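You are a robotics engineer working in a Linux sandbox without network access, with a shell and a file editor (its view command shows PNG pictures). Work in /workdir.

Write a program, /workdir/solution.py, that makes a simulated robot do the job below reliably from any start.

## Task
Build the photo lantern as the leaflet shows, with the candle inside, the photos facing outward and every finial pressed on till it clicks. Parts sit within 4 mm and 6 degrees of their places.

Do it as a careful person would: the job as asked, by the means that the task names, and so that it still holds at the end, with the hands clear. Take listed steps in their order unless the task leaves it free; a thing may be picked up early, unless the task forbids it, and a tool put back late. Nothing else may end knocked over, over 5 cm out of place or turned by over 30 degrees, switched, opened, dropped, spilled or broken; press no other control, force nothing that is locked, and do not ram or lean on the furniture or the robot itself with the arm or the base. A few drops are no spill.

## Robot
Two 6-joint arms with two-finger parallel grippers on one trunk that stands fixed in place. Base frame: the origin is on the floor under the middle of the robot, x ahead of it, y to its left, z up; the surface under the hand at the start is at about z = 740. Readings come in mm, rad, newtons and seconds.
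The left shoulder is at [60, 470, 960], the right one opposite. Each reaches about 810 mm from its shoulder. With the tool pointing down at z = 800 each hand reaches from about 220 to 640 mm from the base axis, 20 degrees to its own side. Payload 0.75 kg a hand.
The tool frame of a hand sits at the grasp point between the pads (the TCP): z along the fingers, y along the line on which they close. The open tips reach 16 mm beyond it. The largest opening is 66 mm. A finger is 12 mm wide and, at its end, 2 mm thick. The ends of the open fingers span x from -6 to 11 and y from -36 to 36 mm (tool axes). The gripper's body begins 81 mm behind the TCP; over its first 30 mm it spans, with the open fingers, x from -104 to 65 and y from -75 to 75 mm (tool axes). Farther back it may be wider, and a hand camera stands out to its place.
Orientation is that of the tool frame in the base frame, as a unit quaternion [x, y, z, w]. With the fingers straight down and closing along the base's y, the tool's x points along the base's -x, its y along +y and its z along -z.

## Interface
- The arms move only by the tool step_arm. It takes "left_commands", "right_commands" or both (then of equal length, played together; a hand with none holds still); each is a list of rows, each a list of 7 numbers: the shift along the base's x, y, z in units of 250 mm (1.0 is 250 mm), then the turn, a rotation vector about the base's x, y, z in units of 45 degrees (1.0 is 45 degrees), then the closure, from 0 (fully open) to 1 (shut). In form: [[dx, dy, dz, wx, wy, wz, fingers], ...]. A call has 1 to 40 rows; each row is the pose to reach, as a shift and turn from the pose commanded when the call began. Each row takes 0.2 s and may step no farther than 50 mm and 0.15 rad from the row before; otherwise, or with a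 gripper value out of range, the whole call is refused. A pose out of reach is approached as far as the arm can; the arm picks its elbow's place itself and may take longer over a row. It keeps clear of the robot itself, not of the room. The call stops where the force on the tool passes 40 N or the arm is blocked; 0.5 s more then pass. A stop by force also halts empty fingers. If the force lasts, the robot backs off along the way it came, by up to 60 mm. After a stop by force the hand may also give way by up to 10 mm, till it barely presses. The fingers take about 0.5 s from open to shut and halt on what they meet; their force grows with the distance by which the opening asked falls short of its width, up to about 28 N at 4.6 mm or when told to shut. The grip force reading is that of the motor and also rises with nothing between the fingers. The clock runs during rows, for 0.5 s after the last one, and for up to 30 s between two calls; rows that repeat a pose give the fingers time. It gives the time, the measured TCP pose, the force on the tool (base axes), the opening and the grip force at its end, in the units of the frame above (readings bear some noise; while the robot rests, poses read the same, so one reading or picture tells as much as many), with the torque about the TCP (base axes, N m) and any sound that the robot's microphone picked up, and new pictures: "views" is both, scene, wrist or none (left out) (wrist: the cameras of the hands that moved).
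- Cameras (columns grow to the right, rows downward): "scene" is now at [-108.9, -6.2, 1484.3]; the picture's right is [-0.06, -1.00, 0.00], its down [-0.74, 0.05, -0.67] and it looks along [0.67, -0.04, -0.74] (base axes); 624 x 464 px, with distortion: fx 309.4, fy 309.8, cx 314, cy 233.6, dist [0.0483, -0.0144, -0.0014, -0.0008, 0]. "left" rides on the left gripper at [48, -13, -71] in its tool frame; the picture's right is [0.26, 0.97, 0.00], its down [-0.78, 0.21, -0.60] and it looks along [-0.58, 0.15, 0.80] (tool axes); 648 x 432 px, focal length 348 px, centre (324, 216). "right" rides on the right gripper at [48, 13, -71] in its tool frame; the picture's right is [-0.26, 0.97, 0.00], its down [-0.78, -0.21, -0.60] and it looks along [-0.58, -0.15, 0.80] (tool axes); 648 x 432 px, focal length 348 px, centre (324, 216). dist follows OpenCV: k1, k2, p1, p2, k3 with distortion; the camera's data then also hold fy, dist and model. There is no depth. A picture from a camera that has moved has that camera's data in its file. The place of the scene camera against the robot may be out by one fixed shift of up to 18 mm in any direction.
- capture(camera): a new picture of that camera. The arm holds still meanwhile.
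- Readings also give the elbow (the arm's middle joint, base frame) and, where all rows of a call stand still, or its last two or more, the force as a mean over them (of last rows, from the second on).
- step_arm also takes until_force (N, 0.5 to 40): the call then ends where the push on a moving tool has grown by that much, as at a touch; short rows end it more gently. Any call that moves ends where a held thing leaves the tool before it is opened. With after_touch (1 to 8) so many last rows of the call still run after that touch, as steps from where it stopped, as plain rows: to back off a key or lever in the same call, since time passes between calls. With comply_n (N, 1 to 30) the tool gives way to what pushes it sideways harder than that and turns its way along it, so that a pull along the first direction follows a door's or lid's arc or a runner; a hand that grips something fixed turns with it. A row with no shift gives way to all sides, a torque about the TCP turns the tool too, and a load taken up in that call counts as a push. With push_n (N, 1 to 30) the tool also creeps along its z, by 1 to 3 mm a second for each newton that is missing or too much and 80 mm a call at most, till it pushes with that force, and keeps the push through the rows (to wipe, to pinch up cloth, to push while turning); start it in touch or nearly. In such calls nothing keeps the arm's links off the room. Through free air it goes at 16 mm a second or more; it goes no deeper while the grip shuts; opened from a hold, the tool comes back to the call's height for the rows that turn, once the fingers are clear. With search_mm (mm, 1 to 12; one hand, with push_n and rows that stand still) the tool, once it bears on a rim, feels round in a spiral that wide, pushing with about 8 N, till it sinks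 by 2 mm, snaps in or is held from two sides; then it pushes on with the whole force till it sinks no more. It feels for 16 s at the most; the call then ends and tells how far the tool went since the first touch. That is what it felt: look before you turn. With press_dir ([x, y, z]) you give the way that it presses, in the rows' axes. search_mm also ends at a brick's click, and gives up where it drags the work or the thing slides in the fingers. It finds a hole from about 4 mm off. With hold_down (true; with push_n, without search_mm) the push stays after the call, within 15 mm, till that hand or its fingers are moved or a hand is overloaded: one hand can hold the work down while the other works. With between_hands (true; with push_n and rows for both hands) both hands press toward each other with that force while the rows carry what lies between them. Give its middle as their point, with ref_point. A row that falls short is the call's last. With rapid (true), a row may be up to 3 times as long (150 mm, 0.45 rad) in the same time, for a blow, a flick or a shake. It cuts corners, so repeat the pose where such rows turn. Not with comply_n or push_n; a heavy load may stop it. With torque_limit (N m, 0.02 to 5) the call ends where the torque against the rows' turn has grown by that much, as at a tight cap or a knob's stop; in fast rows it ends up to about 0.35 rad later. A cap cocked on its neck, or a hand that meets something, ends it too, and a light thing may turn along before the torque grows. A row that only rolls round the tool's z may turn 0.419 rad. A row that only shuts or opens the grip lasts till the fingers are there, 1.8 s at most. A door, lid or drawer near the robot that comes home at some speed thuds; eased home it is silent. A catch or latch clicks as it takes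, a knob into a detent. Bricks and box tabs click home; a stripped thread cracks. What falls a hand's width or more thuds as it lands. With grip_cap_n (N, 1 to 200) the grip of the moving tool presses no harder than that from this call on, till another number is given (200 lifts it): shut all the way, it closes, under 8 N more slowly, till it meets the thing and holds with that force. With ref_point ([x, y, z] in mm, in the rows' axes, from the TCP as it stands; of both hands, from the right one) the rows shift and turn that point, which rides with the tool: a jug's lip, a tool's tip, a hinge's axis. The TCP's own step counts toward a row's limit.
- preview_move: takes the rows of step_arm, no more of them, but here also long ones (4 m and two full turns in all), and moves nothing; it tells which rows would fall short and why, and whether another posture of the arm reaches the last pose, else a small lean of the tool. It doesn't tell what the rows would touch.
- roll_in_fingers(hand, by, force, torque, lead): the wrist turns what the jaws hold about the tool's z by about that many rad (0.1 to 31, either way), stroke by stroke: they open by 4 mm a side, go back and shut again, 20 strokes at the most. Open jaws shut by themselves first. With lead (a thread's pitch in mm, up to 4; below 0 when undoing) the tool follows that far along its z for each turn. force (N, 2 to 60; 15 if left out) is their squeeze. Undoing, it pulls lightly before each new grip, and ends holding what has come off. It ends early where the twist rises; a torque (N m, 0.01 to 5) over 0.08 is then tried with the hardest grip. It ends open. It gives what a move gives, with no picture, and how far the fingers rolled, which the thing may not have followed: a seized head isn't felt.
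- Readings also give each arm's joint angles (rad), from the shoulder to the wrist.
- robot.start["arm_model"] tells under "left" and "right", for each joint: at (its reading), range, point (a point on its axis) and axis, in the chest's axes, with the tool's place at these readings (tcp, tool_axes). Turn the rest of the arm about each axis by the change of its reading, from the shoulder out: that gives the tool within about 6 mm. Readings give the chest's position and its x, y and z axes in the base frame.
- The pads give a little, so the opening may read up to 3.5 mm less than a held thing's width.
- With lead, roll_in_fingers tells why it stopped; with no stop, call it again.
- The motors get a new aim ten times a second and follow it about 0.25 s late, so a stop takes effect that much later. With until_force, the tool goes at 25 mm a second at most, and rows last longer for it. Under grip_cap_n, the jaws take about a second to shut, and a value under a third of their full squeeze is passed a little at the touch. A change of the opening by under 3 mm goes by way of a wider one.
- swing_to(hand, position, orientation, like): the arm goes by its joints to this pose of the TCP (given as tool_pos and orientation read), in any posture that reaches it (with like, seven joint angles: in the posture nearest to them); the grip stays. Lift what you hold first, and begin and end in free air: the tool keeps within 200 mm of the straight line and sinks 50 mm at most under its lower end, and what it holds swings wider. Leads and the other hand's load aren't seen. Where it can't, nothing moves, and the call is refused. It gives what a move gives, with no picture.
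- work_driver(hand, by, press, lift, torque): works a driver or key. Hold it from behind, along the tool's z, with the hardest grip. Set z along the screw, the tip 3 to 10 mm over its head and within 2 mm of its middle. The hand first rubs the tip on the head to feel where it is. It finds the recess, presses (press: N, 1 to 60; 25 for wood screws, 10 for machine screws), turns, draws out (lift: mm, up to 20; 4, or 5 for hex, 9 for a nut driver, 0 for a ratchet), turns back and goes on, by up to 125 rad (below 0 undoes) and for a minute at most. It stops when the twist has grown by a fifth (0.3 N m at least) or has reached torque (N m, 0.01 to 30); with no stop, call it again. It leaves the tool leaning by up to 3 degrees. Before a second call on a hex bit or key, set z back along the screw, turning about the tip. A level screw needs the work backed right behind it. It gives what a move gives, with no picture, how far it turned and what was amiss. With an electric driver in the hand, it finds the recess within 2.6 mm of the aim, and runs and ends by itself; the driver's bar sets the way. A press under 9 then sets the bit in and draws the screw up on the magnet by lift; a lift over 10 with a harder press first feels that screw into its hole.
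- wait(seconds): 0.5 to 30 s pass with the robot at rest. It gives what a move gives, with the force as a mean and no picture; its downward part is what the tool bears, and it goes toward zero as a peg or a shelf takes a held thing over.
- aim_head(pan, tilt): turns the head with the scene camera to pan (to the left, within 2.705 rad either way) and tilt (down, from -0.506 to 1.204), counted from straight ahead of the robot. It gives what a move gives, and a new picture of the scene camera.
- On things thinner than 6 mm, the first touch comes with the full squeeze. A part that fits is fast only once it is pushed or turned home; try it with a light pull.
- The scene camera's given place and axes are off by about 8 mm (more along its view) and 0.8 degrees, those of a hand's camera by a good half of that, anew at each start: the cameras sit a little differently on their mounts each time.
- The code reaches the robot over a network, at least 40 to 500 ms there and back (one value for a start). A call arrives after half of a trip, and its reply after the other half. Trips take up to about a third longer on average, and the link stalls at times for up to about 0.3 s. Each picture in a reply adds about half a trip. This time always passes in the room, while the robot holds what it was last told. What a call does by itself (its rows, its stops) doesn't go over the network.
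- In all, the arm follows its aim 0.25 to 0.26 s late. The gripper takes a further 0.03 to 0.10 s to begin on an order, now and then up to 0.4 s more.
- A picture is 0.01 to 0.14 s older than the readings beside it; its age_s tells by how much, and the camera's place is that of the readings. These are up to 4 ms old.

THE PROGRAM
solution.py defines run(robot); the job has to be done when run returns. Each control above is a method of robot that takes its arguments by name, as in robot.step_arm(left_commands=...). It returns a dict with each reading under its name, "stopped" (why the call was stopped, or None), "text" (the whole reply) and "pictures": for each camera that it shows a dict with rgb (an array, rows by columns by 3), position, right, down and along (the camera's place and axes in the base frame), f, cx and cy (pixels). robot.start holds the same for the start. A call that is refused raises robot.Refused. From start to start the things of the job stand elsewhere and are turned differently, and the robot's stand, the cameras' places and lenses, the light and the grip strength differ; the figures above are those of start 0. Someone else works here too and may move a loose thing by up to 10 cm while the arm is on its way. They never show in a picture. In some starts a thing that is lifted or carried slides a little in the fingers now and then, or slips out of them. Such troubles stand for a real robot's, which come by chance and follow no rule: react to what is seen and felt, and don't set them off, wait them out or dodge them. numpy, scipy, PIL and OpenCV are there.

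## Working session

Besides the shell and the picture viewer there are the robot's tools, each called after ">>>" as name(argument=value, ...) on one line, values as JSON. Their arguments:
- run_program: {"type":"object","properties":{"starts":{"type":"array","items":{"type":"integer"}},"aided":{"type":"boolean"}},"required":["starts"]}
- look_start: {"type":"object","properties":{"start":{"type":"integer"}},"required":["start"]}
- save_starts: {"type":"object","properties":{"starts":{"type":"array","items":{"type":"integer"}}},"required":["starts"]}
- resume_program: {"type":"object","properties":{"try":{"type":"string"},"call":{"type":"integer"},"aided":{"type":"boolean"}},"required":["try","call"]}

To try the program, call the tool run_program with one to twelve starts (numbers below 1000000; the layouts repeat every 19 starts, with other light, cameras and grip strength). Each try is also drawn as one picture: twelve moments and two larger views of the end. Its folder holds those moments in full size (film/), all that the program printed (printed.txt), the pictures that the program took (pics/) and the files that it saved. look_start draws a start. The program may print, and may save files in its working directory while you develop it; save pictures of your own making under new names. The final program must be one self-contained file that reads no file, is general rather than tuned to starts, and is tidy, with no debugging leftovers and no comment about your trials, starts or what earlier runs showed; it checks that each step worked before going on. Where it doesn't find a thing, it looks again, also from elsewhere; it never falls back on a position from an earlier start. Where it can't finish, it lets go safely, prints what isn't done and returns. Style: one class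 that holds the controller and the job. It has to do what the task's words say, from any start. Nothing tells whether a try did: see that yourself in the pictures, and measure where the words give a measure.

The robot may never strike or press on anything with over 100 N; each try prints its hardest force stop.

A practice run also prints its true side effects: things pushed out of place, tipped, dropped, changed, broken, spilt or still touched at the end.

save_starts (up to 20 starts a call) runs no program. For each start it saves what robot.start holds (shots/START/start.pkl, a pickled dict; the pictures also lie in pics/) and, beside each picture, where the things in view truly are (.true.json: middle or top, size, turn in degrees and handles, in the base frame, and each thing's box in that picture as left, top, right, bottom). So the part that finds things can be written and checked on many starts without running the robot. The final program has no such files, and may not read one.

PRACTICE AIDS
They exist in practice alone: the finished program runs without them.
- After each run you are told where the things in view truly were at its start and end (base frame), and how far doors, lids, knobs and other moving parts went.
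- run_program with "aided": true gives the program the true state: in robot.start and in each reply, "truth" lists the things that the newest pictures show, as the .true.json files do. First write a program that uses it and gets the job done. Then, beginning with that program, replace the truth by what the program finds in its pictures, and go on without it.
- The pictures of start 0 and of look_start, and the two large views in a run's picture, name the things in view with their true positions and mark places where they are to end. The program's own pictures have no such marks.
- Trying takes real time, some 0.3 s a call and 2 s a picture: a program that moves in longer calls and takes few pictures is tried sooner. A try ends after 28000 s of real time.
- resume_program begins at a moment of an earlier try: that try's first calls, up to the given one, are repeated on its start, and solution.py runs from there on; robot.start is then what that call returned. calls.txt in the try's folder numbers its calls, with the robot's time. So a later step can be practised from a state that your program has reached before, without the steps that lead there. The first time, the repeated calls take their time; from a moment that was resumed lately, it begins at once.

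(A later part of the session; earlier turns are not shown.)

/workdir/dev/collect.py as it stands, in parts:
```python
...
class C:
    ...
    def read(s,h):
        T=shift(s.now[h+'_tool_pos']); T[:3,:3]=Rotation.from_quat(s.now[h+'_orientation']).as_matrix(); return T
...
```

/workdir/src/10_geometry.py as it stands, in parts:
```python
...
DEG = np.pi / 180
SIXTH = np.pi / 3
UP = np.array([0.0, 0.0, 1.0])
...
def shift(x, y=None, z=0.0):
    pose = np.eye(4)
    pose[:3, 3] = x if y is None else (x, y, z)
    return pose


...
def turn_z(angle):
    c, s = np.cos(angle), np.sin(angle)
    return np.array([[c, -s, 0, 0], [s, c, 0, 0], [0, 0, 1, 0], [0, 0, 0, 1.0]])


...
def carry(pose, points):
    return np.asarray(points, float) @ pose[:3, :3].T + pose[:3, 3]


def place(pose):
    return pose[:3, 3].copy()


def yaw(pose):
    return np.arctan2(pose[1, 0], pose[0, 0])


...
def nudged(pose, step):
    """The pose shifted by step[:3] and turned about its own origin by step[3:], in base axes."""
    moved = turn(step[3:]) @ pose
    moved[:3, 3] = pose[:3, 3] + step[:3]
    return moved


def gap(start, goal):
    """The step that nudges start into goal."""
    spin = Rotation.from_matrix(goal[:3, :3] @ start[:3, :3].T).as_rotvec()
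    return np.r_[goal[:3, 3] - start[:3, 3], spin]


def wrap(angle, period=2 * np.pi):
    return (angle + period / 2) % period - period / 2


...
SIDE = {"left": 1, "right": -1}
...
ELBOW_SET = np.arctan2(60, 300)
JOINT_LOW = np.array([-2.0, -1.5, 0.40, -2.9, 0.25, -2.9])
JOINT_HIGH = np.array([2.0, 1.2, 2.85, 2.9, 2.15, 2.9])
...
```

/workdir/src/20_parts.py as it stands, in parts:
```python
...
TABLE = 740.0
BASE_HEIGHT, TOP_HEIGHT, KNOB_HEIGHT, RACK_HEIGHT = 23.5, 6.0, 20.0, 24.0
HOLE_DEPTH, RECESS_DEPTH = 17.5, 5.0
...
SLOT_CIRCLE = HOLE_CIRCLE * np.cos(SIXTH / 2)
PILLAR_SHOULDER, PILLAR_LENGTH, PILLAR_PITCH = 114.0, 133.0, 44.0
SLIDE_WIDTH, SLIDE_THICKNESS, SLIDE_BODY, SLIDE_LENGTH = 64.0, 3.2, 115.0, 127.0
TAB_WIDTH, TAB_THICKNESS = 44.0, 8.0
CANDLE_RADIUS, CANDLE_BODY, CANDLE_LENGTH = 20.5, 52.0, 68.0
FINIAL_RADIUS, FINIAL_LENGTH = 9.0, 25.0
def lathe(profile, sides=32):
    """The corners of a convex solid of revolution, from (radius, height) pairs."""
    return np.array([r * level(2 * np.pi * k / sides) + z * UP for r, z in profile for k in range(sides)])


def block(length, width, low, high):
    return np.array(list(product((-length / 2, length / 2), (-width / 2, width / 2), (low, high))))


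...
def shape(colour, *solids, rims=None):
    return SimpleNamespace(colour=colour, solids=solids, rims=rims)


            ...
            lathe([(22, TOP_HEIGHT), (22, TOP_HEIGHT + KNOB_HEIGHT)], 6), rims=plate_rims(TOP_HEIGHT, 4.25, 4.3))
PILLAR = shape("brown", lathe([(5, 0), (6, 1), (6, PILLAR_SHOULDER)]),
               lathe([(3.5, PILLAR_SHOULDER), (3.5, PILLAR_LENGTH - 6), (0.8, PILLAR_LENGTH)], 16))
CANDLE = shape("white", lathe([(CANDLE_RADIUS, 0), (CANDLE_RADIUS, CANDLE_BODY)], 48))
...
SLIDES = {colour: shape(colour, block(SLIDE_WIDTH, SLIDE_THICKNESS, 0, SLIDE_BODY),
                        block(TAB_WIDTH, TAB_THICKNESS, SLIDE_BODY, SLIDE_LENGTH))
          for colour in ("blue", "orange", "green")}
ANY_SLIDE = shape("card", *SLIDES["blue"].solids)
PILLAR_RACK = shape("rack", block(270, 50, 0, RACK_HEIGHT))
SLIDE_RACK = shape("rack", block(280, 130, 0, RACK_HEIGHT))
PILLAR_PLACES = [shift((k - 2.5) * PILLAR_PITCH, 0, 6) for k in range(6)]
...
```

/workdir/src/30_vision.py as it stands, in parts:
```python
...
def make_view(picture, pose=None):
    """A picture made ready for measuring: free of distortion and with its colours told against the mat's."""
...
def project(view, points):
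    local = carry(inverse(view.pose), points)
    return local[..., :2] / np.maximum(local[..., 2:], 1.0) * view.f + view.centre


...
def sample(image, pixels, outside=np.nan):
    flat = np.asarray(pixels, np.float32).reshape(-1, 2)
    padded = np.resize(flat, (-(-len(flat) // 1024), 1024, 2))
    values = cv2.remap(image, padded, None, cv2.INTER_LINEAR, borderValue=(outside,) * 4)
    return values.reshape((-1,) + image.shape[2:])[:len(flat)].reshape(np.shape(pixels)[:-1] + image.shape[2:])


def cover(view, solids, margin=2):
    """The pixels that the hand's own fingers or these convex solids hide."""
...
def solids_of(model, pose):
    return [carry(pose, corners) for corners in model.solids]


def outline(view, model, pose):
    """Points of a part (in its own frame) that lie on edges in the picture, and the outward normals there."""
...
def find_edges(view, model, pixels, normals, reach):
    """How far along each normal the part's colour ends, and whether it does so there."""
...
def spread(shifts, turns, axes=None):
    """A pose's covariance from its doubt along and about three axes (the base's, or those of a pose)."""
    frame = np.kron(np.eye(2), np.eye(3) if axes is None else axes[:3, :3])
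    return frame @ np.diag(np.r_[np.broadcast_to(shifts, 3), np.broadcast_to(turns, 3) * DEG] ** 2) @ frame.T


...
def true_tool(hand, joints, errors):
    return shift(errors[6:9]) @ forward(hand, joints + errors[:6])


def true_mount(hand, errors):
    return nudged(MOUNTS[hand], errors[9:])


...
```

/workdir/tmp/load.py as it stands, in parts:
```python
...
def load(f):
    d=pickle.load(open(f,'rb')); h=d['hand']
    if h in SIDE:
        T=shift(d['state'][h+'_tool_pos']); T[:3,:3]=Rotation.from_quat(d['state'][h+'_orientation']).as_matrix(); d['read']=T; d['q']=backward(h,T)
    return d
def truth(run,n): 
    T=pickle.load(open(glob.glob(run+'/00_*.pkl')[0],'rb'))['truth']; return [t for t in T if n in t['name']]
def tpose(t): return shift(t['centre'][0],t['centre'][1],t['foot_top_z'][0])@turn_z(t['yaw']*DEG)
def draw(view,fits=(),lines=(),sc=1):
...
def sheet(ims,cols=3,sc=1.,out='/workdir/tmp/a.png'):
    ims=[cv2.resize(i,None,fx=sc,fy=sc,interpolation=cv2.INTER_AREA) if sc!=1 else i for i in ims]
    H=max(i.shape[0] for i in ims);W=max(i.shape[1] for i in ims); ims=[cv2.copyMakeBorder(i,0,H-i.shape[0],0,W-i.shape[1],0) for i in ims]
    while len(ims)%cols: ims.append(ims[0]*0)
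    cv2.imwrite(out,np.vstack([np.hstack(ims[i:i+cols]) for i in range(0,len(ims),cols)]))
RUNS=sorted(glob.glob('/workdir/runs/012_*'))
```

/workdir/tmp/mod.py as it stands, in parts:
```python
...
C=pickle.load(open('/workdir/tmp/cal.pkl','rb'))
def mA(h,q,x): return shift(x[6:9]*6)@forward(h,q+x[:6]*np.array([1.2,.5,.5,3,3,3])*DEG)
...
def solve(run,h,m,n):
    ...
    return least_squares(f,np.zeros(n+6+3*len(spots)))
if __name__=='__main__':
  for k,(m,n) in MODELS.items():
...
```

```bash
cd /workdir && cat > tmp/mod2.py <<'E'
exec(open('/workdir/tmp/mod.py').read().split("if __name__")[0])
for r,h in ((3,'left'),(4,'right'),(1,'left'),(5,'left'),(6,'left')):
    run=RUNS[r]; o=solve(run,h,mA,9); x=o.x; E,G,S=C[run]; S=[s for s in S if s.hand==h]; n=9
    spots=list(dict.fromkeys(s.spot for s in S)); TP={k:tpose(truth(run,k)[0]) for k in spots}
    print(run,h,x[:6]*np.array([1.2,.5,.5,3,3,3]),x[6:9]*6,x[9:12]*4,x[12:15]*.45)
    M=nudged(MOUNTS[h],x[n:n+6]*np.r_[4,4,4,np.full(3,.45*DEG)])
    for s in S:
        a=x[n+6+3*spots.index(s.spot):][:3]*.3; T=TP[s.spot]; p=mA(h,s.joints,x)@M@s.plate
        print('  ',s.spot,s.joints,np.r_[place(p)-(T[0,3]+a[0],T[1,3]+a[1],TABLE),np.r_[-p[1,2],p[0,2],wrap(yaw(p)-yaw(T)-a[2]*DEG,SIXTH)]/DEG],np.sqrt(np.diag(s.doubt))*np.r_[1,1,1,[57]*3])
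E
python3 tmp/mod2.py
```

```text
/workdir/runs/012_start22 left [ 1.05  0.48 -1.82 -0.86  4.78  1.93] [ 3.94 -1.9  -9.82] [-1.88 -1.19 -1.75] [0.39 0.01 0.06]
   base [-0.96  0.91  0.6   0.01  1.56 -0.02] [-0.38  0.93 -1.69  0.06  0.05  0.14] [0.12 0.1  0.21 0.17 0.18 0.1 ]
   base [-1.17  0.66  1.13  0.3   1.15 -0.92] [-0.14  0.38 -0.7   0.26 -0.38  0.4 ] [0.2  0.09 0.22 0.13 0.13 0.11]
   base [-0.75  0.57  1.25 -0.32  1.13  0.89] [ 0.36 -0.48 -0.74 -0.2  -0.2  -0.32] [0.09 0.22 0.24 0.13 0.14 0.11]
   base [-0.85  0.81  0.77 -0.04  1.39  1.32] [-0.74  0.18 -1.41 -0.05  0.06 -0.08] [0.08 0.15 0.22 0.16 0.17 0.1 ]
   base [-0.98  1.11  0.2   0.04  1.71 -0.45] [ 0.37 -1.    3.85  0.15  0.    0.18] [0.1  0.07 0.19 0.2  0.17 0.09]
   base [-0.96  0.38  1.63 -0.01  0.7  -0.03] [ 1.32 -1.17 -1.09 -0.01 -0.29 -0.11] [0.17 0.2  0.23 0.12 0.12 0.11]
   top [-0.43  0.04  1.97 -0.    1.29 -0.03] [ 0.39 -0.61  0.29 -0.12 -0.09 -0.01] [0.09 0.1  0.22 0.3  0.29 0.08]
   top [-0.24  0.06  1.98 -0.01  1.21  1.55] [ 0.44  0.43 -0.23 -0.16  0.09 -0.06] [0.09 0.09 0.26 0.22 0.25 0.1 ]
   top [-0.52  0.15  1.89 -0.01  1.19 -1.53] [-0.88  0.04  0.15  0.2  -0.06 -0.02] [0.1  0.09 0.24 0.2  0.23 0.1 ]
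/workdir/runs/012_start24 right [ 0.88 -0.42  1.03 -0.35 -3.33 -0.02] [-2.74 -6.63 -0.24] [-4.56 -2.25 -1.49] [ 0.02 -0.02  0.01]
   base [ 0.99  0.89  0.55 -0.01  1.37  0.03] [ 0.4   0.2  -0.11  0.09 -0.2   0.06] [0.23 0.24 0.36 0.16 0.16 0.15]
   base [ 0.73  1.02  0.52  0.42  1.27 -0.89] [ 0.3   1.63 -0.28  0.06 -0.04 -0.25] [0.11 0.3  0.26 0.12 0.12 0.15]
   base [ 1.28  1.01  0.56 -0.53  1.24  1.  ] [-0.9   0.25  0.65 -0.04  0.03  0.28] [0.41 0.13 0.29 0.12 0.12 0.17]
   base [ 1.07  1.05  0.38 -0.09  1.2   1.36] [0.41 0.1  0.01 0.14 0.15 0.26] [0.26 0.13 0.31 0.15 0.17 0.13]
   base [ 0.95  1.08  0.25  0.03  1.37 -0.02] [-0.86 -1.12 -0.21  0.27  0.02 -0.21] [0.17 0.18 0.26 0.16 0.19 0.18]
   base [ 0.98  0.91  0.69 -0.01  1.11  0.01] [ 0.1  -0.23 -0.39  0.06 -0.23 -0.03] [0.17 0.19 0.23 0.12 0.13 0.14]
/workdir/runs/012_start20 left [ 0.09 -0.04  0.5  -1.26 -0.31 -1.24] [2.65 3.01 5.93] [ 1.21 -1.21 10.77] [ 0.09  0.06 -0.02]
   base [-0.68  0.9   0.66 -0.    1.59 -0.02] [ 0.35 -0.3   0.38 -0.08  0.04 -0.01] [0.09 0.07 0.17 0.18 0.17 0.1 ]
   base [-0.92  0.51  1.36  0.31  1.08 -0.96] [ 0.15 -0.04  0.25 -0.17  0.25 -0.15] [0.21 0.08 0.22 0.13 0.12 0.11]
   base [-0.47  0.44  1.46 -0.33  1.04  0.95] [-0.08 -0.09 -0.16 -0.19 -0.04  0.1 ] [0.12 0.19 0.23 0.13 0.13 0.12]
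   base [-0.59  0.79  0.78 -0.03  1.49  1.3 ] [ 0.22 -0.23  0.15 -0.14  0.12  0.02] [0.07 0.13 0.21 0.17 0.18 0.1 ]
   base [-0.76  1.11  0.2   0.02  1.81 -1.25] [-0.56  0.13 -0.71  0.1   0.33  0.  ] [0.1  0.09 0.2  0.19 0.19 0.11]
   base [-0.7   0.28  1.8  -0.02  0.65 -0.02] [-0.3   0.35  0.17 -0.06 -0.03 -0.  ] [0.21 0.14 0.21 0.11 0.12 0.12]
   top [ 0.04  0.08  1.93 -0.    1.28 -0.03] [-0.1  -0.18 -0.1   0.22 -0.07 -0.  ] [0.1  0.1  0.21 0.29 0.29 0.1 ]
   top [ 0.22  0.1   1.94 -0.01  1.22  1.54] [-0.29  0.12 -0.06  0.1   0.01 -0.01] [0.09 0.08 0.21 0.2  0.2  0.09]
   top [-0.05  0.18  1.84 -0.01  1.21 -1.51] [ 0.33  0.14 -0.02  0.27  0.23 -0.  ] [0.08 0.08 0.22 0.19 0.19 0.09]
/workdir/runs/012_start27 left [ 1.21 -0.3  -0.4  -4.18 -1.5   1.57] [-7.7   2.59 -1.02] [-1.2  -4.92  0.42] [-0.36 -0.31  0.09]
   base [-0.87  0.38  1.58 -0.    1.2  -0.02] [-0.08 -0.16 -0.34 -0.04 -0.11 -0.06] [0.09 0.06 0.18 0.17 0.17 0.08]
   base [-1.19  0.13  1.94  0.38  0.9  -1.15] [-0.22  0.11 -0.57 -0.12 -0.15  0.03] [0.23 0.08 0.24 0.13 0.13 0.1 ]
   base [-0.58  0.07  2.01 -0.38  0.89  1.09] [-0.18 -0.24 -0.18  0.14 -0.19 -0.24] [0.1  0.19 0.23 0.14 0.14 0.13]
   base [-0.76  0.31  1.62 -0.03  1.14  1.33] [-0.2   0.   -0.24  0.3  -0.03  0.14] [0.07 0.13 0.22 0.2  0.19 0.11]
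   base [-0.97  0.41  1.46  0.03  1.24 -1.33] [ 0.65 -0.03 -0.1  -0.12 -0.32  0.05] [0.1  0.09 0.22 0.21 0.19 0.08]
   base [-0.91 -0.1   2.28  0.03  0.53 -0.06] [ 0.56  0.04 -0.14 -0.09 -0.09  0.08] [0.18 0.16 0.22 0.12 0.12 0.11]
   top [-0.42  0.16  1.86 -0.02  1.3  -0.02] [-0.28 -0.04  0.64 -0.02 -0.14  0.01] [0.08 0.08 0.2  0.24 0.24 0.07]
   top [-0.27  0.16  1.86 -0.01  1.22  1.52] [ 0.34  0.13  0.67  0.46 -0.26 -0.03] [0.1  0.1  0.19 0.17 0.25 0.09]
   top [-0.5   0.24  1.77 -0.01  1.22 -1.52] [-0.24  0.07  0.17  0.03 -0.41  0.06] [0.08 0.08 0.25 0.21 0.19 0.08]
/workdir/runs/012_start28 left [-1.2   0.37  0.27  3.8  -1.11 -0.87] [-1.12 -3.    1.15] [-0.2  -0.2   1.55] [-0.12 -0.02 -0.02]
   base [-0.79  0.92  0.62  0.01  1.45 -0.02] [ 0.38 -0.43  0.07  0.   -0.07 -0.05] [0.12 0.1  0.2  0.14 0.14 0.09]
   base [-0.99  0.81  0.84  0.29  1.29 -0.87] [-0.98  0.76  0.18  0.24  0.33 -0.04] [0.19 0.08 0.2  0.12 0.12 0.1 ]
   base [-0.59  0.72  0.97 -0.31  1.25  0.85] [-0.05  0.06 -0.53 -0.2   0.25 -0.07] [0.1  0.18 0.22 0.13 0.13 0.1 ]
   base [-0.68  0.79  0.77 -0.05  1.32  1.33] [ 0.1  -0.16 -0.12 -0.24  0.1   0.03] [0.09 0.18 0.26 0.17 0.16 0.1 ]
   base [-0.88  0.81  0.72  0.06  1.31 -1.32] [ 0.22 -0.11  0.41  0.14  0.1   0.19] [0.18 0.08 0.27 0.17 0.18 0.11]
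   base [-0.8   0.5   1.45 -0.    0.78 -0.03] [-0.09 -0.51  0.34 -0.11 -0.05  0.  ] [0.2  0.14 0.2  0.1  0.11 0.11]
   top [-0.24  0.1   1.89 -0.01  1.32 -0.03] [ 0.22 -0.12 -0.21  0.18  0.04  0.04] [0.09 0.11 0.2  0.32 0.24 0.09]
   top [-0.06  0.12  1.9  -0.02  1.24  1.54] [ 0.03  0.18 -0.2  -0.    0.41  0.05] [0.08 0.08 0.21 0.2  0.21 0.08]
   top [-0.33  0.21  1.81 -0.01  1.21 -1.53] [-0.06 -0.08 -0.04  0.11  0.43 -0.02] [0.07 0.09 0.2  0.18 0.18 0.09]
```

```bash
cd /workdir && sed -i 's/JOINT_LOW = np.array(\[-2.0, -1.5, 0.40/JOINT_LOW = np.array([-2.0, -1.5, 0.60/' src/10_geometry.py && cat > tmp/anch.py <<'E'
exec(open('/workdir/tmp/mod.py').read().split("if __name__")[0])
for run in RUNS:
    E,G,S=C[run]; C[run]=(E,G,[s for s in S if s.joints[2]>.5])
A={}
for run in RUNS:
    A[run]={}
    for h in SIDE:
        x=solve(run,h,mA,9).x; A[run][h]=x[:15]*ERROR_SPREAD
pickle.dump(A,open('/workdir/tmp/anch.pkl','wb'))
E
python3 tmp/anch.py; cat >> tmp/load.py <<'E'
def cview(f):
    import os
    d=load(f); h=d['hand']; e=pickle.load(open('/workdir/tmp/anch.pkl','rb'))[os.path.dirname(f)][h]
    v=make_view(d,true_tool(h,d['q'],e)@true_mount(h,e)); v.hand=h; v.tool=true_tool(h,d['q'],e); v.d=d; return v
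def crop(v,im,p,w,sc):
    u=(project(v,p)+.5)*sc; 
    if v.rgb.shape[0]==432: u=np.array([648,432])*sc-u
    im=cv2.copyMakeBorder(im,w,w,w,w,0); x,y=np.clip(u.astype(int),0,[im.shape[1]-2*w,im.shape[0]-2*w]); return im[y:y+2*w,x:x+2*w]
E
cat > tmp/dims.py <<'E'
exec(open('/workdir/tmp/load.py').read())
for t in pickle.load(open(glob.glob(RUNS[0]+'/00_*.pkl')[0],'rb'))['truth']: print(t)
ims=[]
for run in RUNS[:6]:
    for n,M,sc,dz in (('candle',CANDLE,2,30),('finial',FINIAL,5,12)):
        f=glob.glob(run+'/*_%s_*.pkl'%n)
        if not f: continue
        v=cview(f[0]); P=tpose(truth(run,n)[0]); r=fit(v,M,P,spread([2,2,.01],.01))
        print(n,gap(P,r.pose)[:3],r.share)
        ims.append(crop(v,draw(v,[],[(M,r.pose)],sc),place(P)+UP*dz,190,sc))
sheet(ims,4)
E
python3 tmp/dims.py
```

```text
{'name': 'lantern base', 'centre': [532.0, -58.0, 752.0], 'size': [200.0, 173.0, 24.0], 'yaw': 34.0, 'tilt': 0, 'foot_top_z': [740.0, 763.0]}
{'name': 'lantern pillar', 'centre': [536.0, 367.0, 813.0], 'size': [12.0, 12.0, 133.0], 'yaw': -91.0, 'tilt': 0, 'foot_top_z': [746.0, 879.0]}
{'name': 'lantern pillar', 'centre': [535.0, 323.0, 813.0], 'size': [12.0, 12.0, 133.0], 'yaw': -91.0, 'tilt': 0, 'foot_top_z': [746.0, 879.0]}
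{'name': 'lantern pillar', 'centre': [535.0, 279.0, 813.0], 'size': [12.0, 12.0, 133.0], 'yaw': -91.0, 'tilt': 0, 'foot_top_z': [746.0, 879.0]}
{'name': 'lantern pillar', 'centre': [534.0, 235.0, 813.0], 'size': [12.0, 12.0, 133.0], 'yaw': -91.0, 'tilt': 0, 'foot_top_z': [746.0, 879.0]}
{'name': 'lantern pillar', 'centre': [533.0, 191.0, 813.0], 'size': [12.0, 12.0, 133.0], 'yaw': -91.0, 'tilt': 0, 'foot_top_z': [746.0, 879.0]}
{'name': 'lantern pillar', 'centre': [532.0, 147.0, 813.0], 'size': [12.0, 12.0, 133.0], 'yaw': -91.0, 'tilt': 0, 'foot_top_z': [746.0, 879.0]}
{'name': 'battery candle', 'centre': [322.0, -192.0, 774.0], 'size': [41.0, 41.0, 68.0], 'yaw': 43.0, 'tilt': 0, 'foot_top_z': [740.0, 808.0]}
{'name': 'lantern top', 'centre': [376.0, 290.0, 753.0], 'size': [200.0, 173.0, 26.0], 'yaw': -101.0, 'tilt': 0, 'foot_top_z': [740.0, 766.0]}
{'name': 'blue photo slide', 'centre': [502.0, -346.0, 809.0], 'size': [64.0, 8.0, 127.0], 'yaw': -99.0, 'tilt': 2, 'foot_top_z': [746.0, 873.0]}
{'name': 'orange photo slide', 'centre': [520.0, -257.0, 809.0], 'size': [64.0, 8.0, 127.0], 'yaw': -99.0, 'tilt': 2, 'foot_top_z': [746.0, 873.0]}
{'name': 'green photo slide', 'centre': [562.0, -446.0, 809.0], 'size': [64.0, 8.0, 127.0], 'yaw': -99.0, 'tilt': 2, 'foot_top_z': [746.0, 873.0]}
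{'name': 'blue photo slide', 'centre': [594.0, -269.0, 809.0], 'size': [64.0, 8.0, 127.0], 'yaw': -99.0, 'tilt': 2, 'foot_top_z': [746.0, 873.0]}
{'name': 'orange photo slide', 'centre': [488.0, -434.0, 809.0], 'size': [64.0, 8.0, 127.0], 'yaw': -99.0, 'tilt': 2, 'foot_top_z': [746.0, 873.0]}
{'name': 'green photo slide', 'centre': [580.0, -358.0, 809.0], 'size': [64.0, 8.0, 127.0], 'yaw': -99.0, 'tilt': 2, 'foot_top_z': [746.0, 873.0]}
{'name': 'gold finial', 'centre': [312.0, -328.0, 752.0], 'size': [18.0, 18.0, 25.0], 'yaw': -51.0, 'tilt': 0, 'foot_top_z': [740.0, 765.0]}
candle [-0.42  0.93  0.  ] 0.5783132530120482
finial [-0.35  1.52  0.  ] 1.0
candle [-0.64 -0.2   0.  ] 0.5975609756097561
finial [ 0.04 -2.25  0.  ] 1.0
candle [-0.41  0.15  0.  ] 0.6309523809523809
finial [-0.73  0.71  0.  ] 1.0
candle [ 0.23  0.09 -0.  ] 0.5641025641025641
finial [-0.31  0.32  0.  ] 0.9310344827586207
candle [-0.56 -0.34  0.  ] 0.627906976744186
finial [4.8 1.8 0. ] 0.9666666666666667
candle [ 0.37 -1.58  0.  ] 0.6352941176470588
finial [1.06 0.68 0.  ] 1.0
```

View /workdir/tmp/a.png

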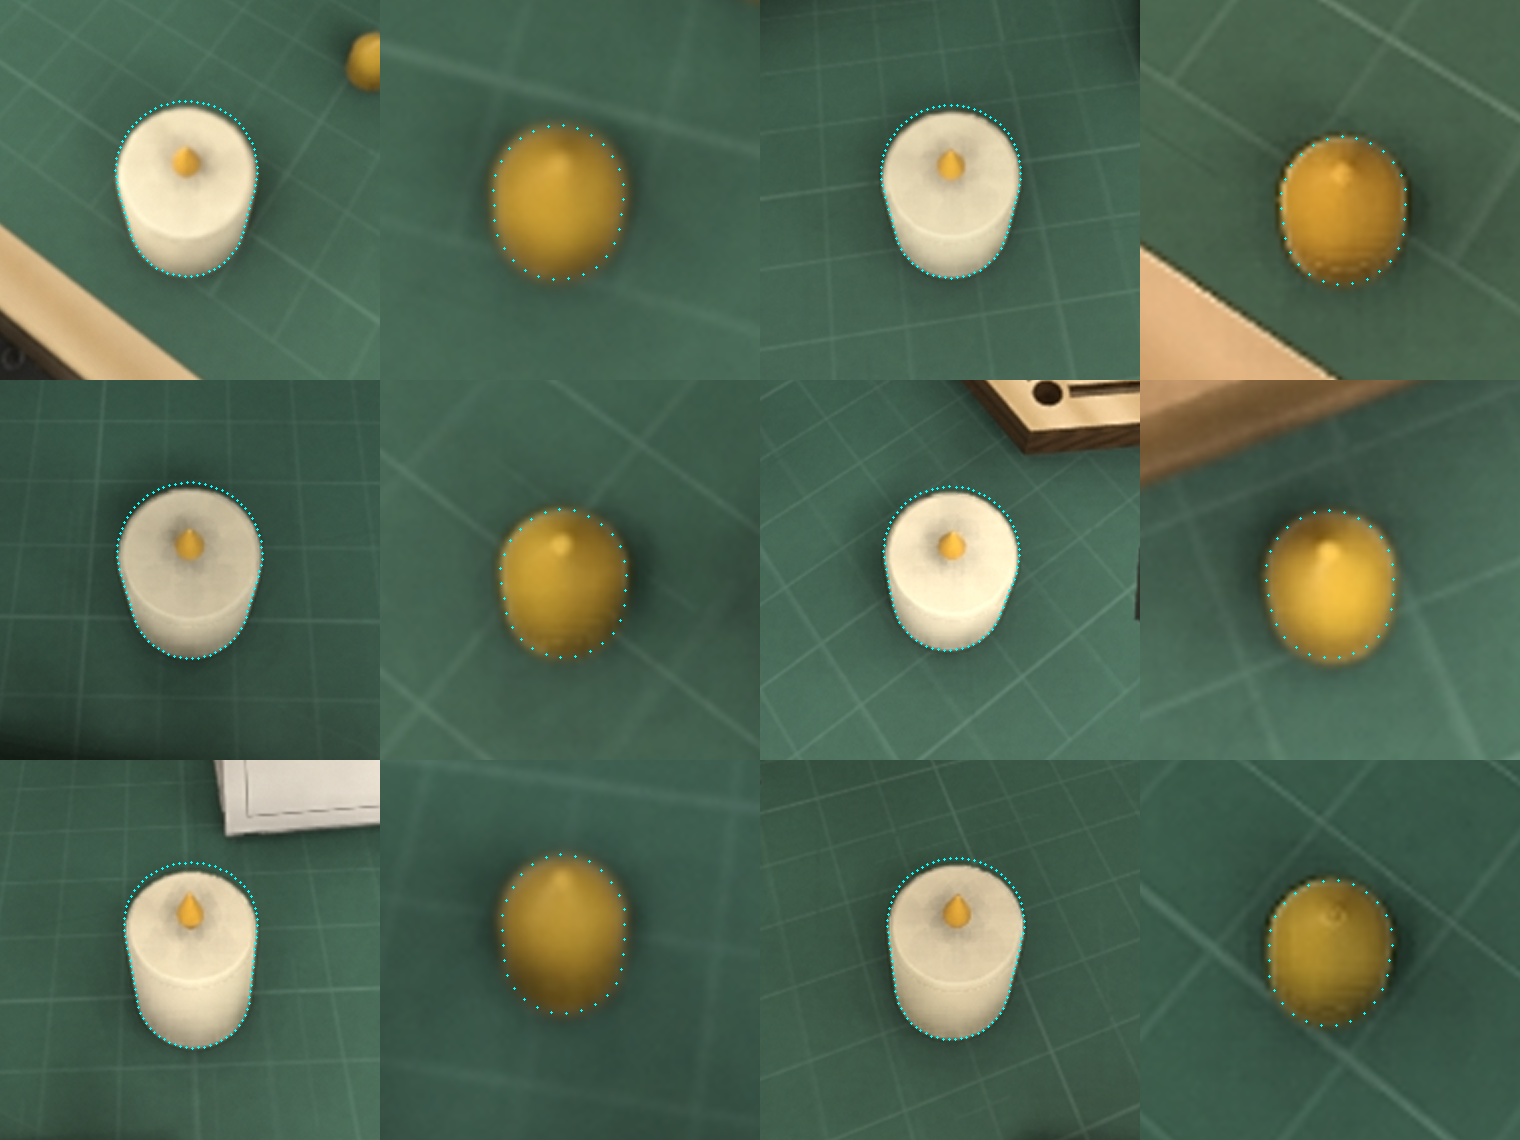

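```bash
cd /workdir && cat > tmp/dims2.py <<'E'
exec(open('/workdir/tmp/load.py').read())
for H in (48,49,50):
  for R in (20,20.5):
    M=shape("white", lathe([(R, 0), (R, H)], 48)); o=[]
    for run in RUNS:
        f=glob.glob(run+'/*_candle_*.pkl')
        if not f: continue
        v=cview(f[0]); P=tpose(truth(run,'candle')[0]); r=fit(v,M,P,spread([2,2,.01],.01)); o.append(np.sqrt(np.mean(np.minimum(r.misses**2,4))))
    print(H,R,np.mean(o))
ims=[]
for run in RUNS[1:3]:
    for f in glob.glob(run+'/*_s[lr]*_*.pkl'):
        v=cview(f); L=[(ANY_SLIDE,tpose(t)) for t in truth(run,'slide')]
        c=np.mean([place(p) for m,p in L],0); c[2]=740; L.append((SLIDE_RACK,shift(c)@turn_z(yaw(L[0][1]))))
        ims.append(draw(v,[],L,1))
    for f in glob.glob(run+'/*_p[ri]*_*.pkl'):
        v=cview(f); L=[(PILLAR,tpose(t)) for t in truth(run,'pillar')]
        c=np.mean([place(p) for m,p in L],0); c[2]=740; L.append((PILLAR_RACK,shift(c)@turn_z(yaw(L[0][1]))))
        ims.append(draw(v,[],L,1))
sheet(ims[:9],3)
E
python3 tmp/dims2.py
```

```text
48 20 0.9000025199819606
48 20.5 0.32862482346679933
49 20 0.6705274707524491
49 20.5 0.6209099603896325
50 20 0.598123391920923
50 20.5 0.911164106070952
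```

View /workdir/tmp/a.png

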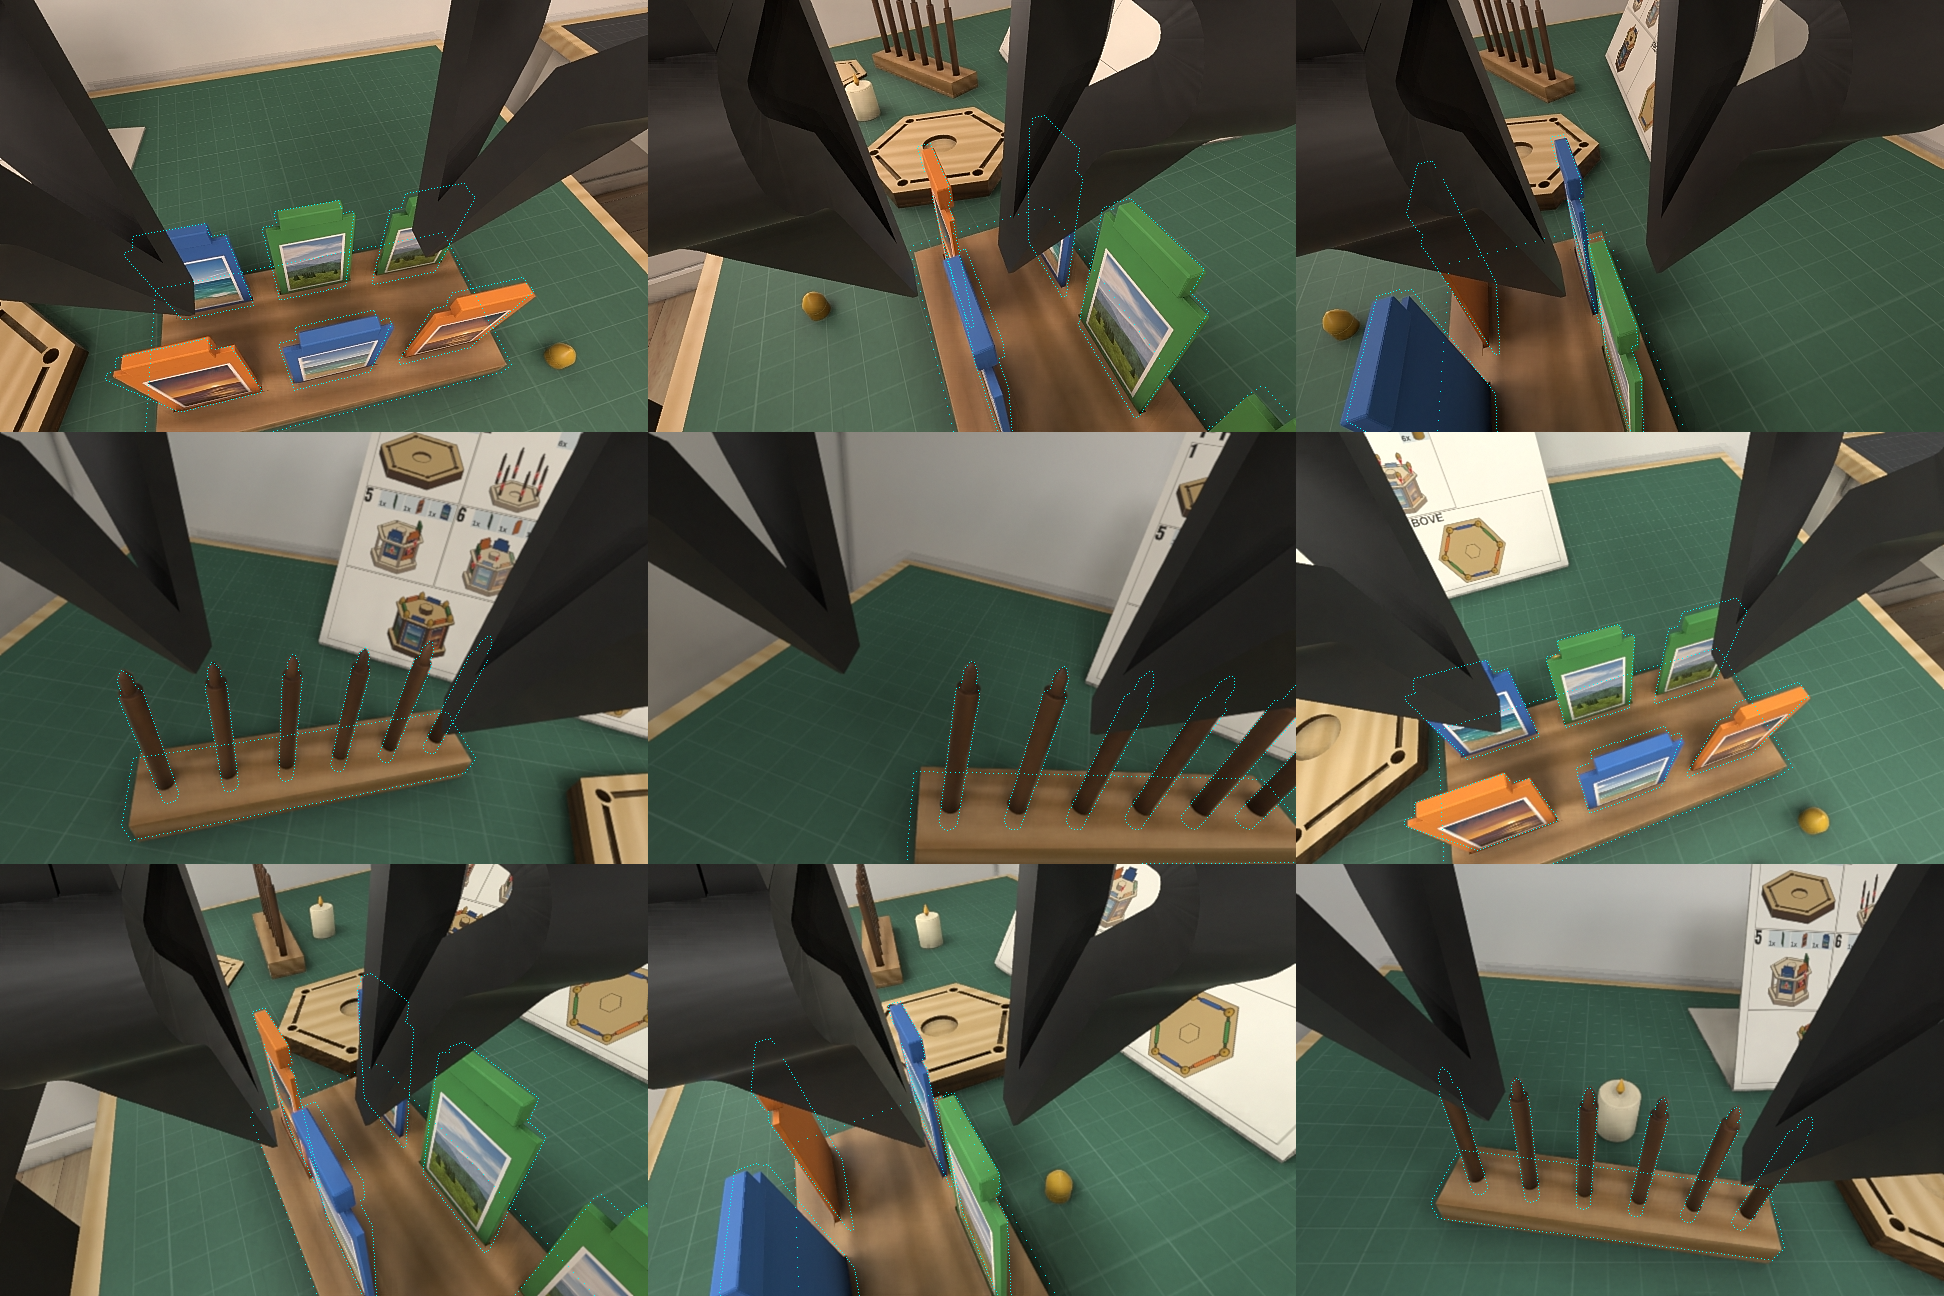

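```bash
cd /workdir && sed -i 's/CANDLE_RADIUS, CANDLE_BODY, CANDLE_LENGTH = 20.5, 52.0, 68.0/CANDLE_RADIUS, CANDLE_BODY, CANDLE_LENGTH = 20.5, 48.0, 68.0/' src/20_parts.py && cat > tmp/dims3.py <<'E'
exec(open('/workdir/tmp/load.py').read())
ims=[]
for run in (RUNS[1],RUNS[8]):
    for f in sorted(glob.glob(run+'/*_s[lr]*_*.pkl'))[:2]:
        v=cview(f); 
        for t in truth(run,'slide'):
            P=tpose(t); u=project(v,place(P)+UP*115)
            if t['name'].startswith('green') and 130<u[0]<400 and 30<u[1]<260:
                M=SLIDES['green']; r=fit(v,M,P,spread([2,2,.1],[2,.3,1],P),cover(v,[carry(P,block(80,20,-10,18))]))
                print(gap(P,r.pose)*np.r_[1,1,1,57,57,57],r.share)
                ims.append(crop(v,draw(v,[],[(M,r.pose)],4),place(P)+UP*95,300,4))
    f=glob.glob(run+'/*_pillar_*.pkl')[0]; v=cview(f); P=tpose(truth(run,'pillar')[0]); r=fit(v,PILLAR,P,spread([2,2,.1],[1,1,.1],P),cover(v,[carry(P,block(20,20,-10,22))]))
    print(gap(P,r.pose)*np.r_[1,1,1,57,57,57],r.share)
    ims.append(crop(v,draw(v,[],[(PILLAR,r.pose)],8),place(P)+UP*115,300,8))
sheet(ims[:6],3)
E
python3 tmp/dims3.py
```

```text
[ 0.4  -0.48  0.   -0.04 -2.29  0.34] 0.36231884057971014
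[-0.46 -2.13 -0.01 -0.01  0.14  0.14] 0.8309859154929577
[-2.53 -1.77 -0.03  0.04  0.83 -1.31] 0.8524590163934426
[ 1.31  1.58 -0.01  0.51  0.19 -0.  ] 0.6436781609195402
[-0.21  0.86  0.   -0.01 -1.12  0.19] 0.391304347826087
[-0.67 -0.07 -0.02 -0.19  0.96  0.24] 0.8873239436619719
[ 0.04  1.32 -0.01  0.02  1.15  0.02] 0.7633587786259542
[ 4.21 -0.05 -0.   -0.13  1.07  0.  ] 0.9032258064516129
```

View /workdir/tmp/a.png

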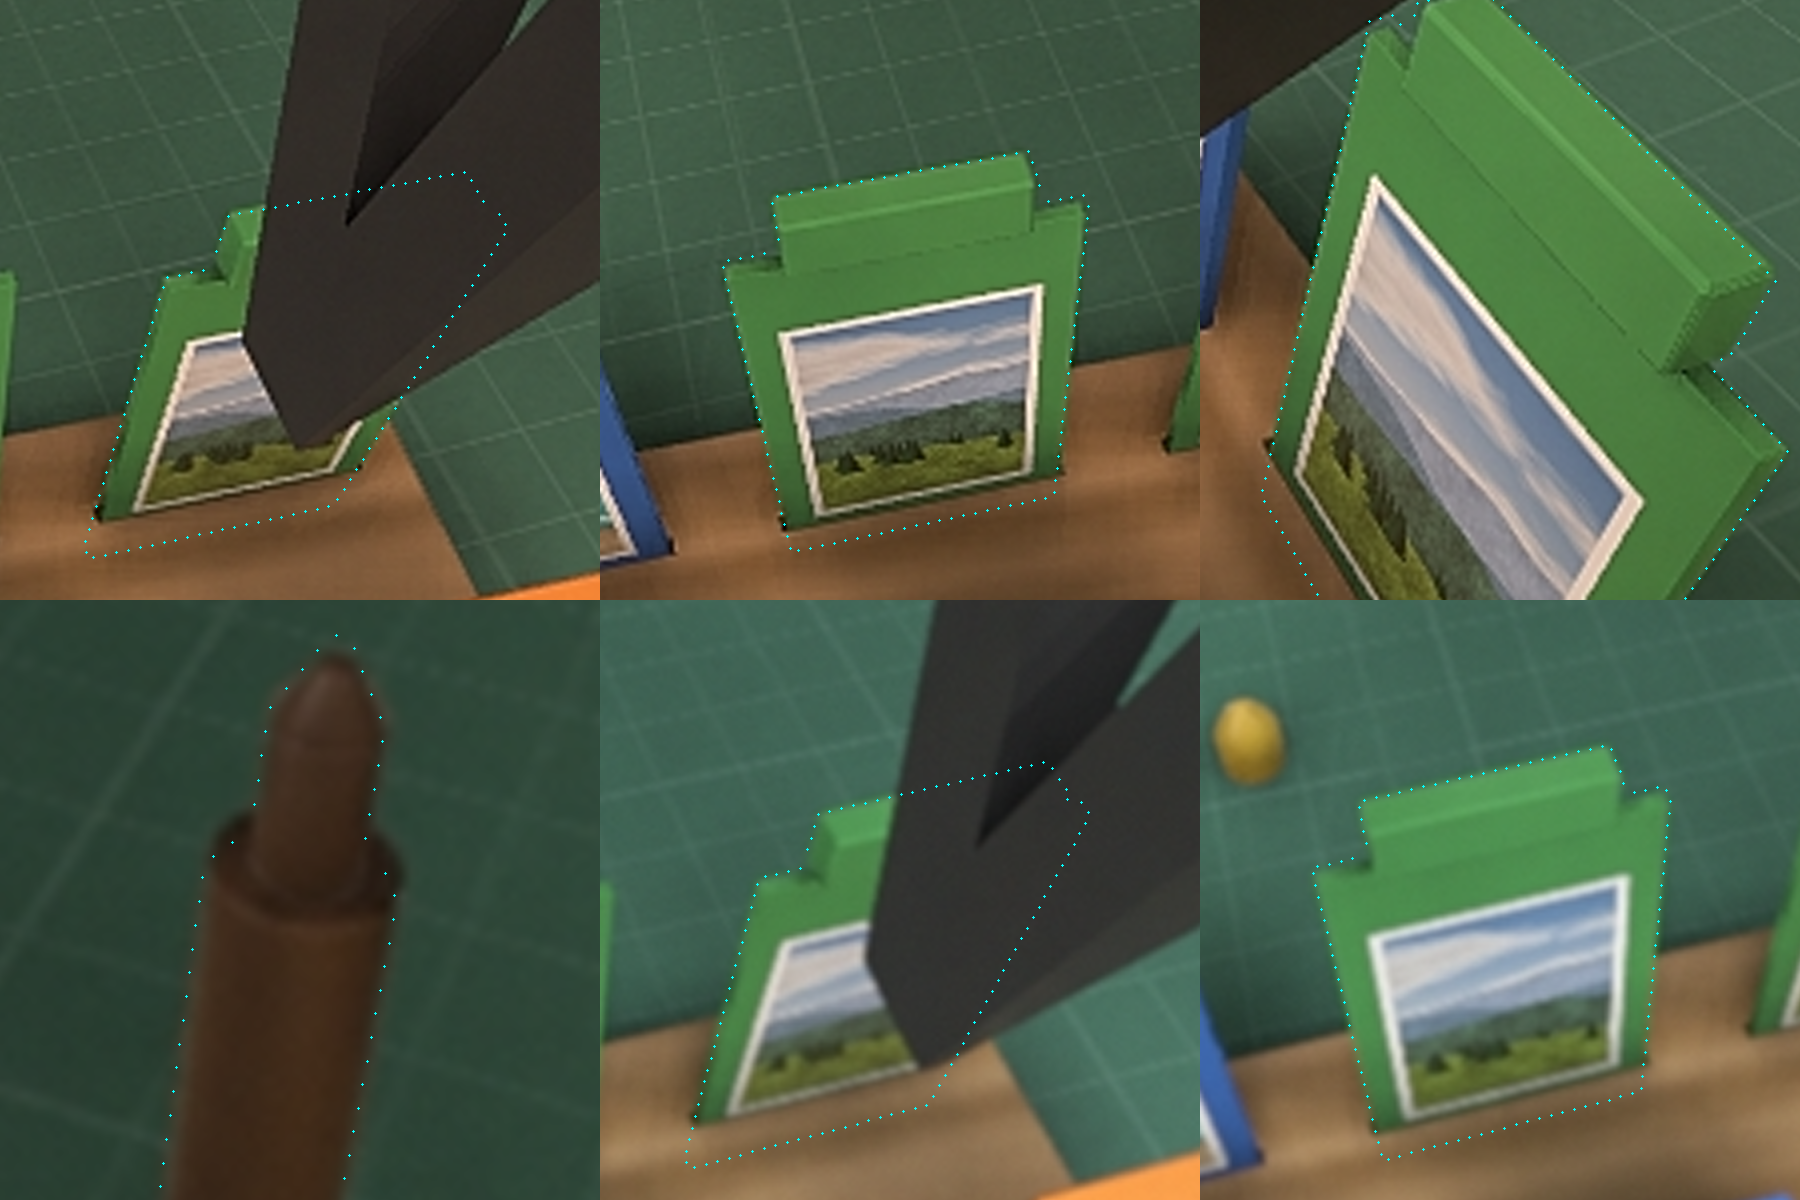

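```bash
cd /workdir && cat > tmp/dims4.py <<'E'
exec(open('/workdir/tmp/load.py').read())
def refine(make,p,cases,free,names):
    p=np.array(p,float)
    for it in range(5):
        H=np.zeros((len(p),len(p)));g=np.zeros(len(p));sh=[]
        for c in cases:
            M=make(p,c); r=fit(c.v,M,c.P,c.doubt,c.hid,c.now,(8,5,3,2,1.5) if it==0 else (2,1.5)); c.now=r.pose
            if r.share<.5: continue
            sh.append(r.share)
            pts,nor=outline(c.v,M,r.pose); px=project(c.v,carry(r.pose,pts)); ok=(sample(c.hid,px,1)==0)&(sample(c.hid,px+3*nor,1)==0)
            pts,nor,px=pts[ok],nor[ok],px[ok]; off,good=find_edges(c.v,M,px,nor,2); tg=(px+nor*off[:,None])[good&(abs(off)<1.6)]
            def dist(p,pose):
                hs=[cv2.convexHull(project(c.v,s).astype(np.float32)) for s in solids_of(make(p,c),pose)]
                return np.array([max(cv2.pointPolygonTest(h,tuple(map(float,u)),True) for h in hs) for u in tg])
            d0=dist(p,r.pose); J=np.array([(dist(p+.2*e,r.pose)-d0)/.2 for e in np.eye(len(p))]+[(dist(p,nudged(r.pose,e*s))-d0)/s for e,s in zip(np.eye(6),[.1]*3+[.001]*3)]).T
            w=1/(1+(d0/.6)**2)/.5**2; A=J.T@(J*w[:,None]); b=-J.T@(w*d0); n=len(p); pr=np.linalg.inv(c.doubt); A[n:,n:]+=pr; b[n:]+=pr@gap(r.pose,c.P)
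            K=A[:n,n:]@np.linalg.inv(A[n:,n:]); H+=A[:n,:n]-K@A[n:,:n]; g+=b[:n]-K@b[n:]
        H+=np.diag(1/np.array(free)**2); p+=np.linalg.solve(H,g)
    print(names,p,np.sqrt(np.diag(np.linalg.inv(H))),len(sh),np.mean(sh))
def dark(v): return ((np.abs(v.red)<.25)&(v.light<-.15)&(np.abs(v.blue)<.3)).astype(np.uint8)
cs=[];ps=[];rs=[];qs=[]
for run in RUNS:
    for f in sorted(glob.glob(run+'/*_s[lr]*_*.pkl')):
        v=cview(f); v.hidden=cv2.morphologyEx(dark(v),cv2.MORPH_OPEN,np.ones((7,7))); T=truth(run,'slide')
        for t in T:
            P=tpose(t); u=project(v,place(P)+UP*115)
            oth=[s for o in T if o is not t and np.linalg.norm(place(tpose(o))-place(v.pose))<np.linalg.norm(place(P)-place(v.pose)) for s in solids_of(ANY_SLIDE,tpose(o))]
            if 30<u[0]<620 and 20<u[1]<300: cs.append(SimpleNamespace(v=v,P=P,now=P,doubt=spread([2,2,1],[2,.3,1],P),hid=cover(v,[carry(P,block(80,20,-10,18))]+oth,4),col=t['name'].split()[0]))
        if 'srack' in f:
            c=np.mean([place(tpose(t)) for t in T],0); c[2]=740; P=shift(c)@turn_z(T[0]['yaw']*DEG)
            rs.append(SimpleNamespace(v=v,P=P,now=P,doubt=spread([2,2,.5],[.1,.1,1]),hid=cover(v,[s for o in T for s in solids_of(ANY_SLIDE,tpose(o))],5)))
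    for f in sorted(glob.glob(run+'/*_p[ri]*_*.pkl')):
        v=cview(f); v.hidden=cv2.morphologyEx(dark(v),cv2.MORPH_OPEN,np.ones((7,7))); T=truth(run,'pillar')
        for t in T:
            P=tpose(t); ps.append(SimpleNamespace(v=v,P=P,now=P,doubt=spread([3,3,1],[.5,.5,.1]),hid=cover(v,[carry(P,block(20,20,-10,22))])))
        if 'prack' in f:
            c=np.mean([place(tpose(t)) for t in T],0); c[2]=740; P=shift(c)@turn_z(T[0]['yaw']*DEG)
            qs.append(SimpleNamespace(v=v,P=P,now=P,doubt=spread([2,2,.5],[.1,.1,1]),hid=cover(v,[s for o in T for s in solids_of(PILLAR,tpose(o))],5)))
refine(lambda p,c:shape(c.col,block(p[0],p[1],0,p[2]),block(p[3],p[4],p[2],127)),[64,3.5,115,44,8],cs,[1,2,3,3,2],'W T body tabW tabT')
refine(lambda p,c:shape('brown',lathe([(p[0],0),(p[0],p[1])]),lathe([(p[2],p[1]),(p[2],p[3]),(p[4],133)],16)),[6,115,3.5,127,.8],ps,[1,3,1,3,1],'R sh pin cone tip')
refine(lambda p,c:shape('rack',block(p[0],p[1],0,p[2])),[274,124,24],rs,[10,10,3],'slide rack')
refine(lambda p,c:shape('rack',block(p[0],p[1],0,p[2])),[266,48,24],qs,[10,10,3],'pillar rack')
E
python3 tmp/dims4.py
```

```text
W T body tabW tabT [ 63.76   2.84 113.47  43.29   7.42] [0.05 0.03 0.04 0.04 0.02] 128 0.9232939964837228
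R sh pin cone tip [  5.64 118.42   3.37 128.85   1.22] [0.01 0.1  0.01 0.1  0.07] 103 0.9693435203260458
slide rack [269.67 124.09  24.47] [0.66 0.4  0.7 ] 10 0.8067439454538949
pillar rack [260.38  55.09  25.9 ] [0.19 0.1  0.13] 10 0.960682051221786
```

```bash
cd /workdir && python3 - <<'E'
s=open('src/20_parts.py').read()
s=s.replace("PILLAR_SHOULDER, PILLAR_LENGTH, PILLAR_PITCH = 114.0, 133.0, 44.0","PILLAR_SHOULDER, PILLAR_LENGTH, PILLAR_PITCH = 118.5, 133.0, 44.0")
s=s.replace("64.0, 3.2, 115.0, 127.0","63.8, 2.9, 113.7, 127.0").replace("TAB_WIDTH, TAB_THICKNESS = 44.0, 8.0","TAB_WIDTH, TAB_THICKNESS = 43.4, 7.5")
s=s.replace("""lathe([(5, 0), (6, 1), (6, PILLAR_SHOULDER)]),
               lathe([(3.5, PILLAR_SHOULDER), (3.5, PILLAR_LENGTH - 6), (0.8, PILLAR_LENGTH)], 16))""","""lathe([(4.8, 0), (5.7, 1), (5.7, PILLAR_SHOULDER)]),
               lathe([(3.4, PILLAR_SHOULDER), (3.4, PILLAR_LENGTH - 4), (1.2, PILLAR_LENGTH)], 16))""")
s=s.replace("block(270, 50, 0, RACK_HEIGHT)","block(260, 55, 0, RACK_HEIGHT)").replace("block(280, 130, 0, RACK_HEIGHT)","block(270, 124, 0, RACK_HEIGHT)").replace("23.5, 6.0, 20.0, 24.0","23.5, 6.0, 20.0, 25.0")
open('src/20_parts.py','w').write(s)
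E
cat > tmp/fing.py <<'E'
exec(open('/workdir/tmp/load.py').read())
F=np.array([(x,y,z) for z,xs,ys in ((16,(-6,6),(0,2)),(-60,(-22,28),(0,22))) for x in xs for y in ys],float)
ims=[]
for run in (RUNS[1],RUNS[8],RUNS[3]):
  for pat in ('*_base_left*','*_base_right*','*_slide_*'):
    v=cview(sorted(glob.glob(run+'/'+pat))[0]); op=v.d['state'][v.hand+'_opening']; im=draw(v)[::-1,::-1].copy(); im=np.clip(im*1.6,0,255).astype(np.uint8)
    for s in (1,-1):
        P=project(v,carry(v.tool,(F+[0,op/2,0])*[1,s,1])); cv2.polylines(im,[cv2.convexHull(P.astype(np.int32))],True,(0,255,255),1)
    ims.append(im[::-1,::-1])
sheet(ims,3)
E
python3 tmp/fing.py
```

```text
(no output)
```

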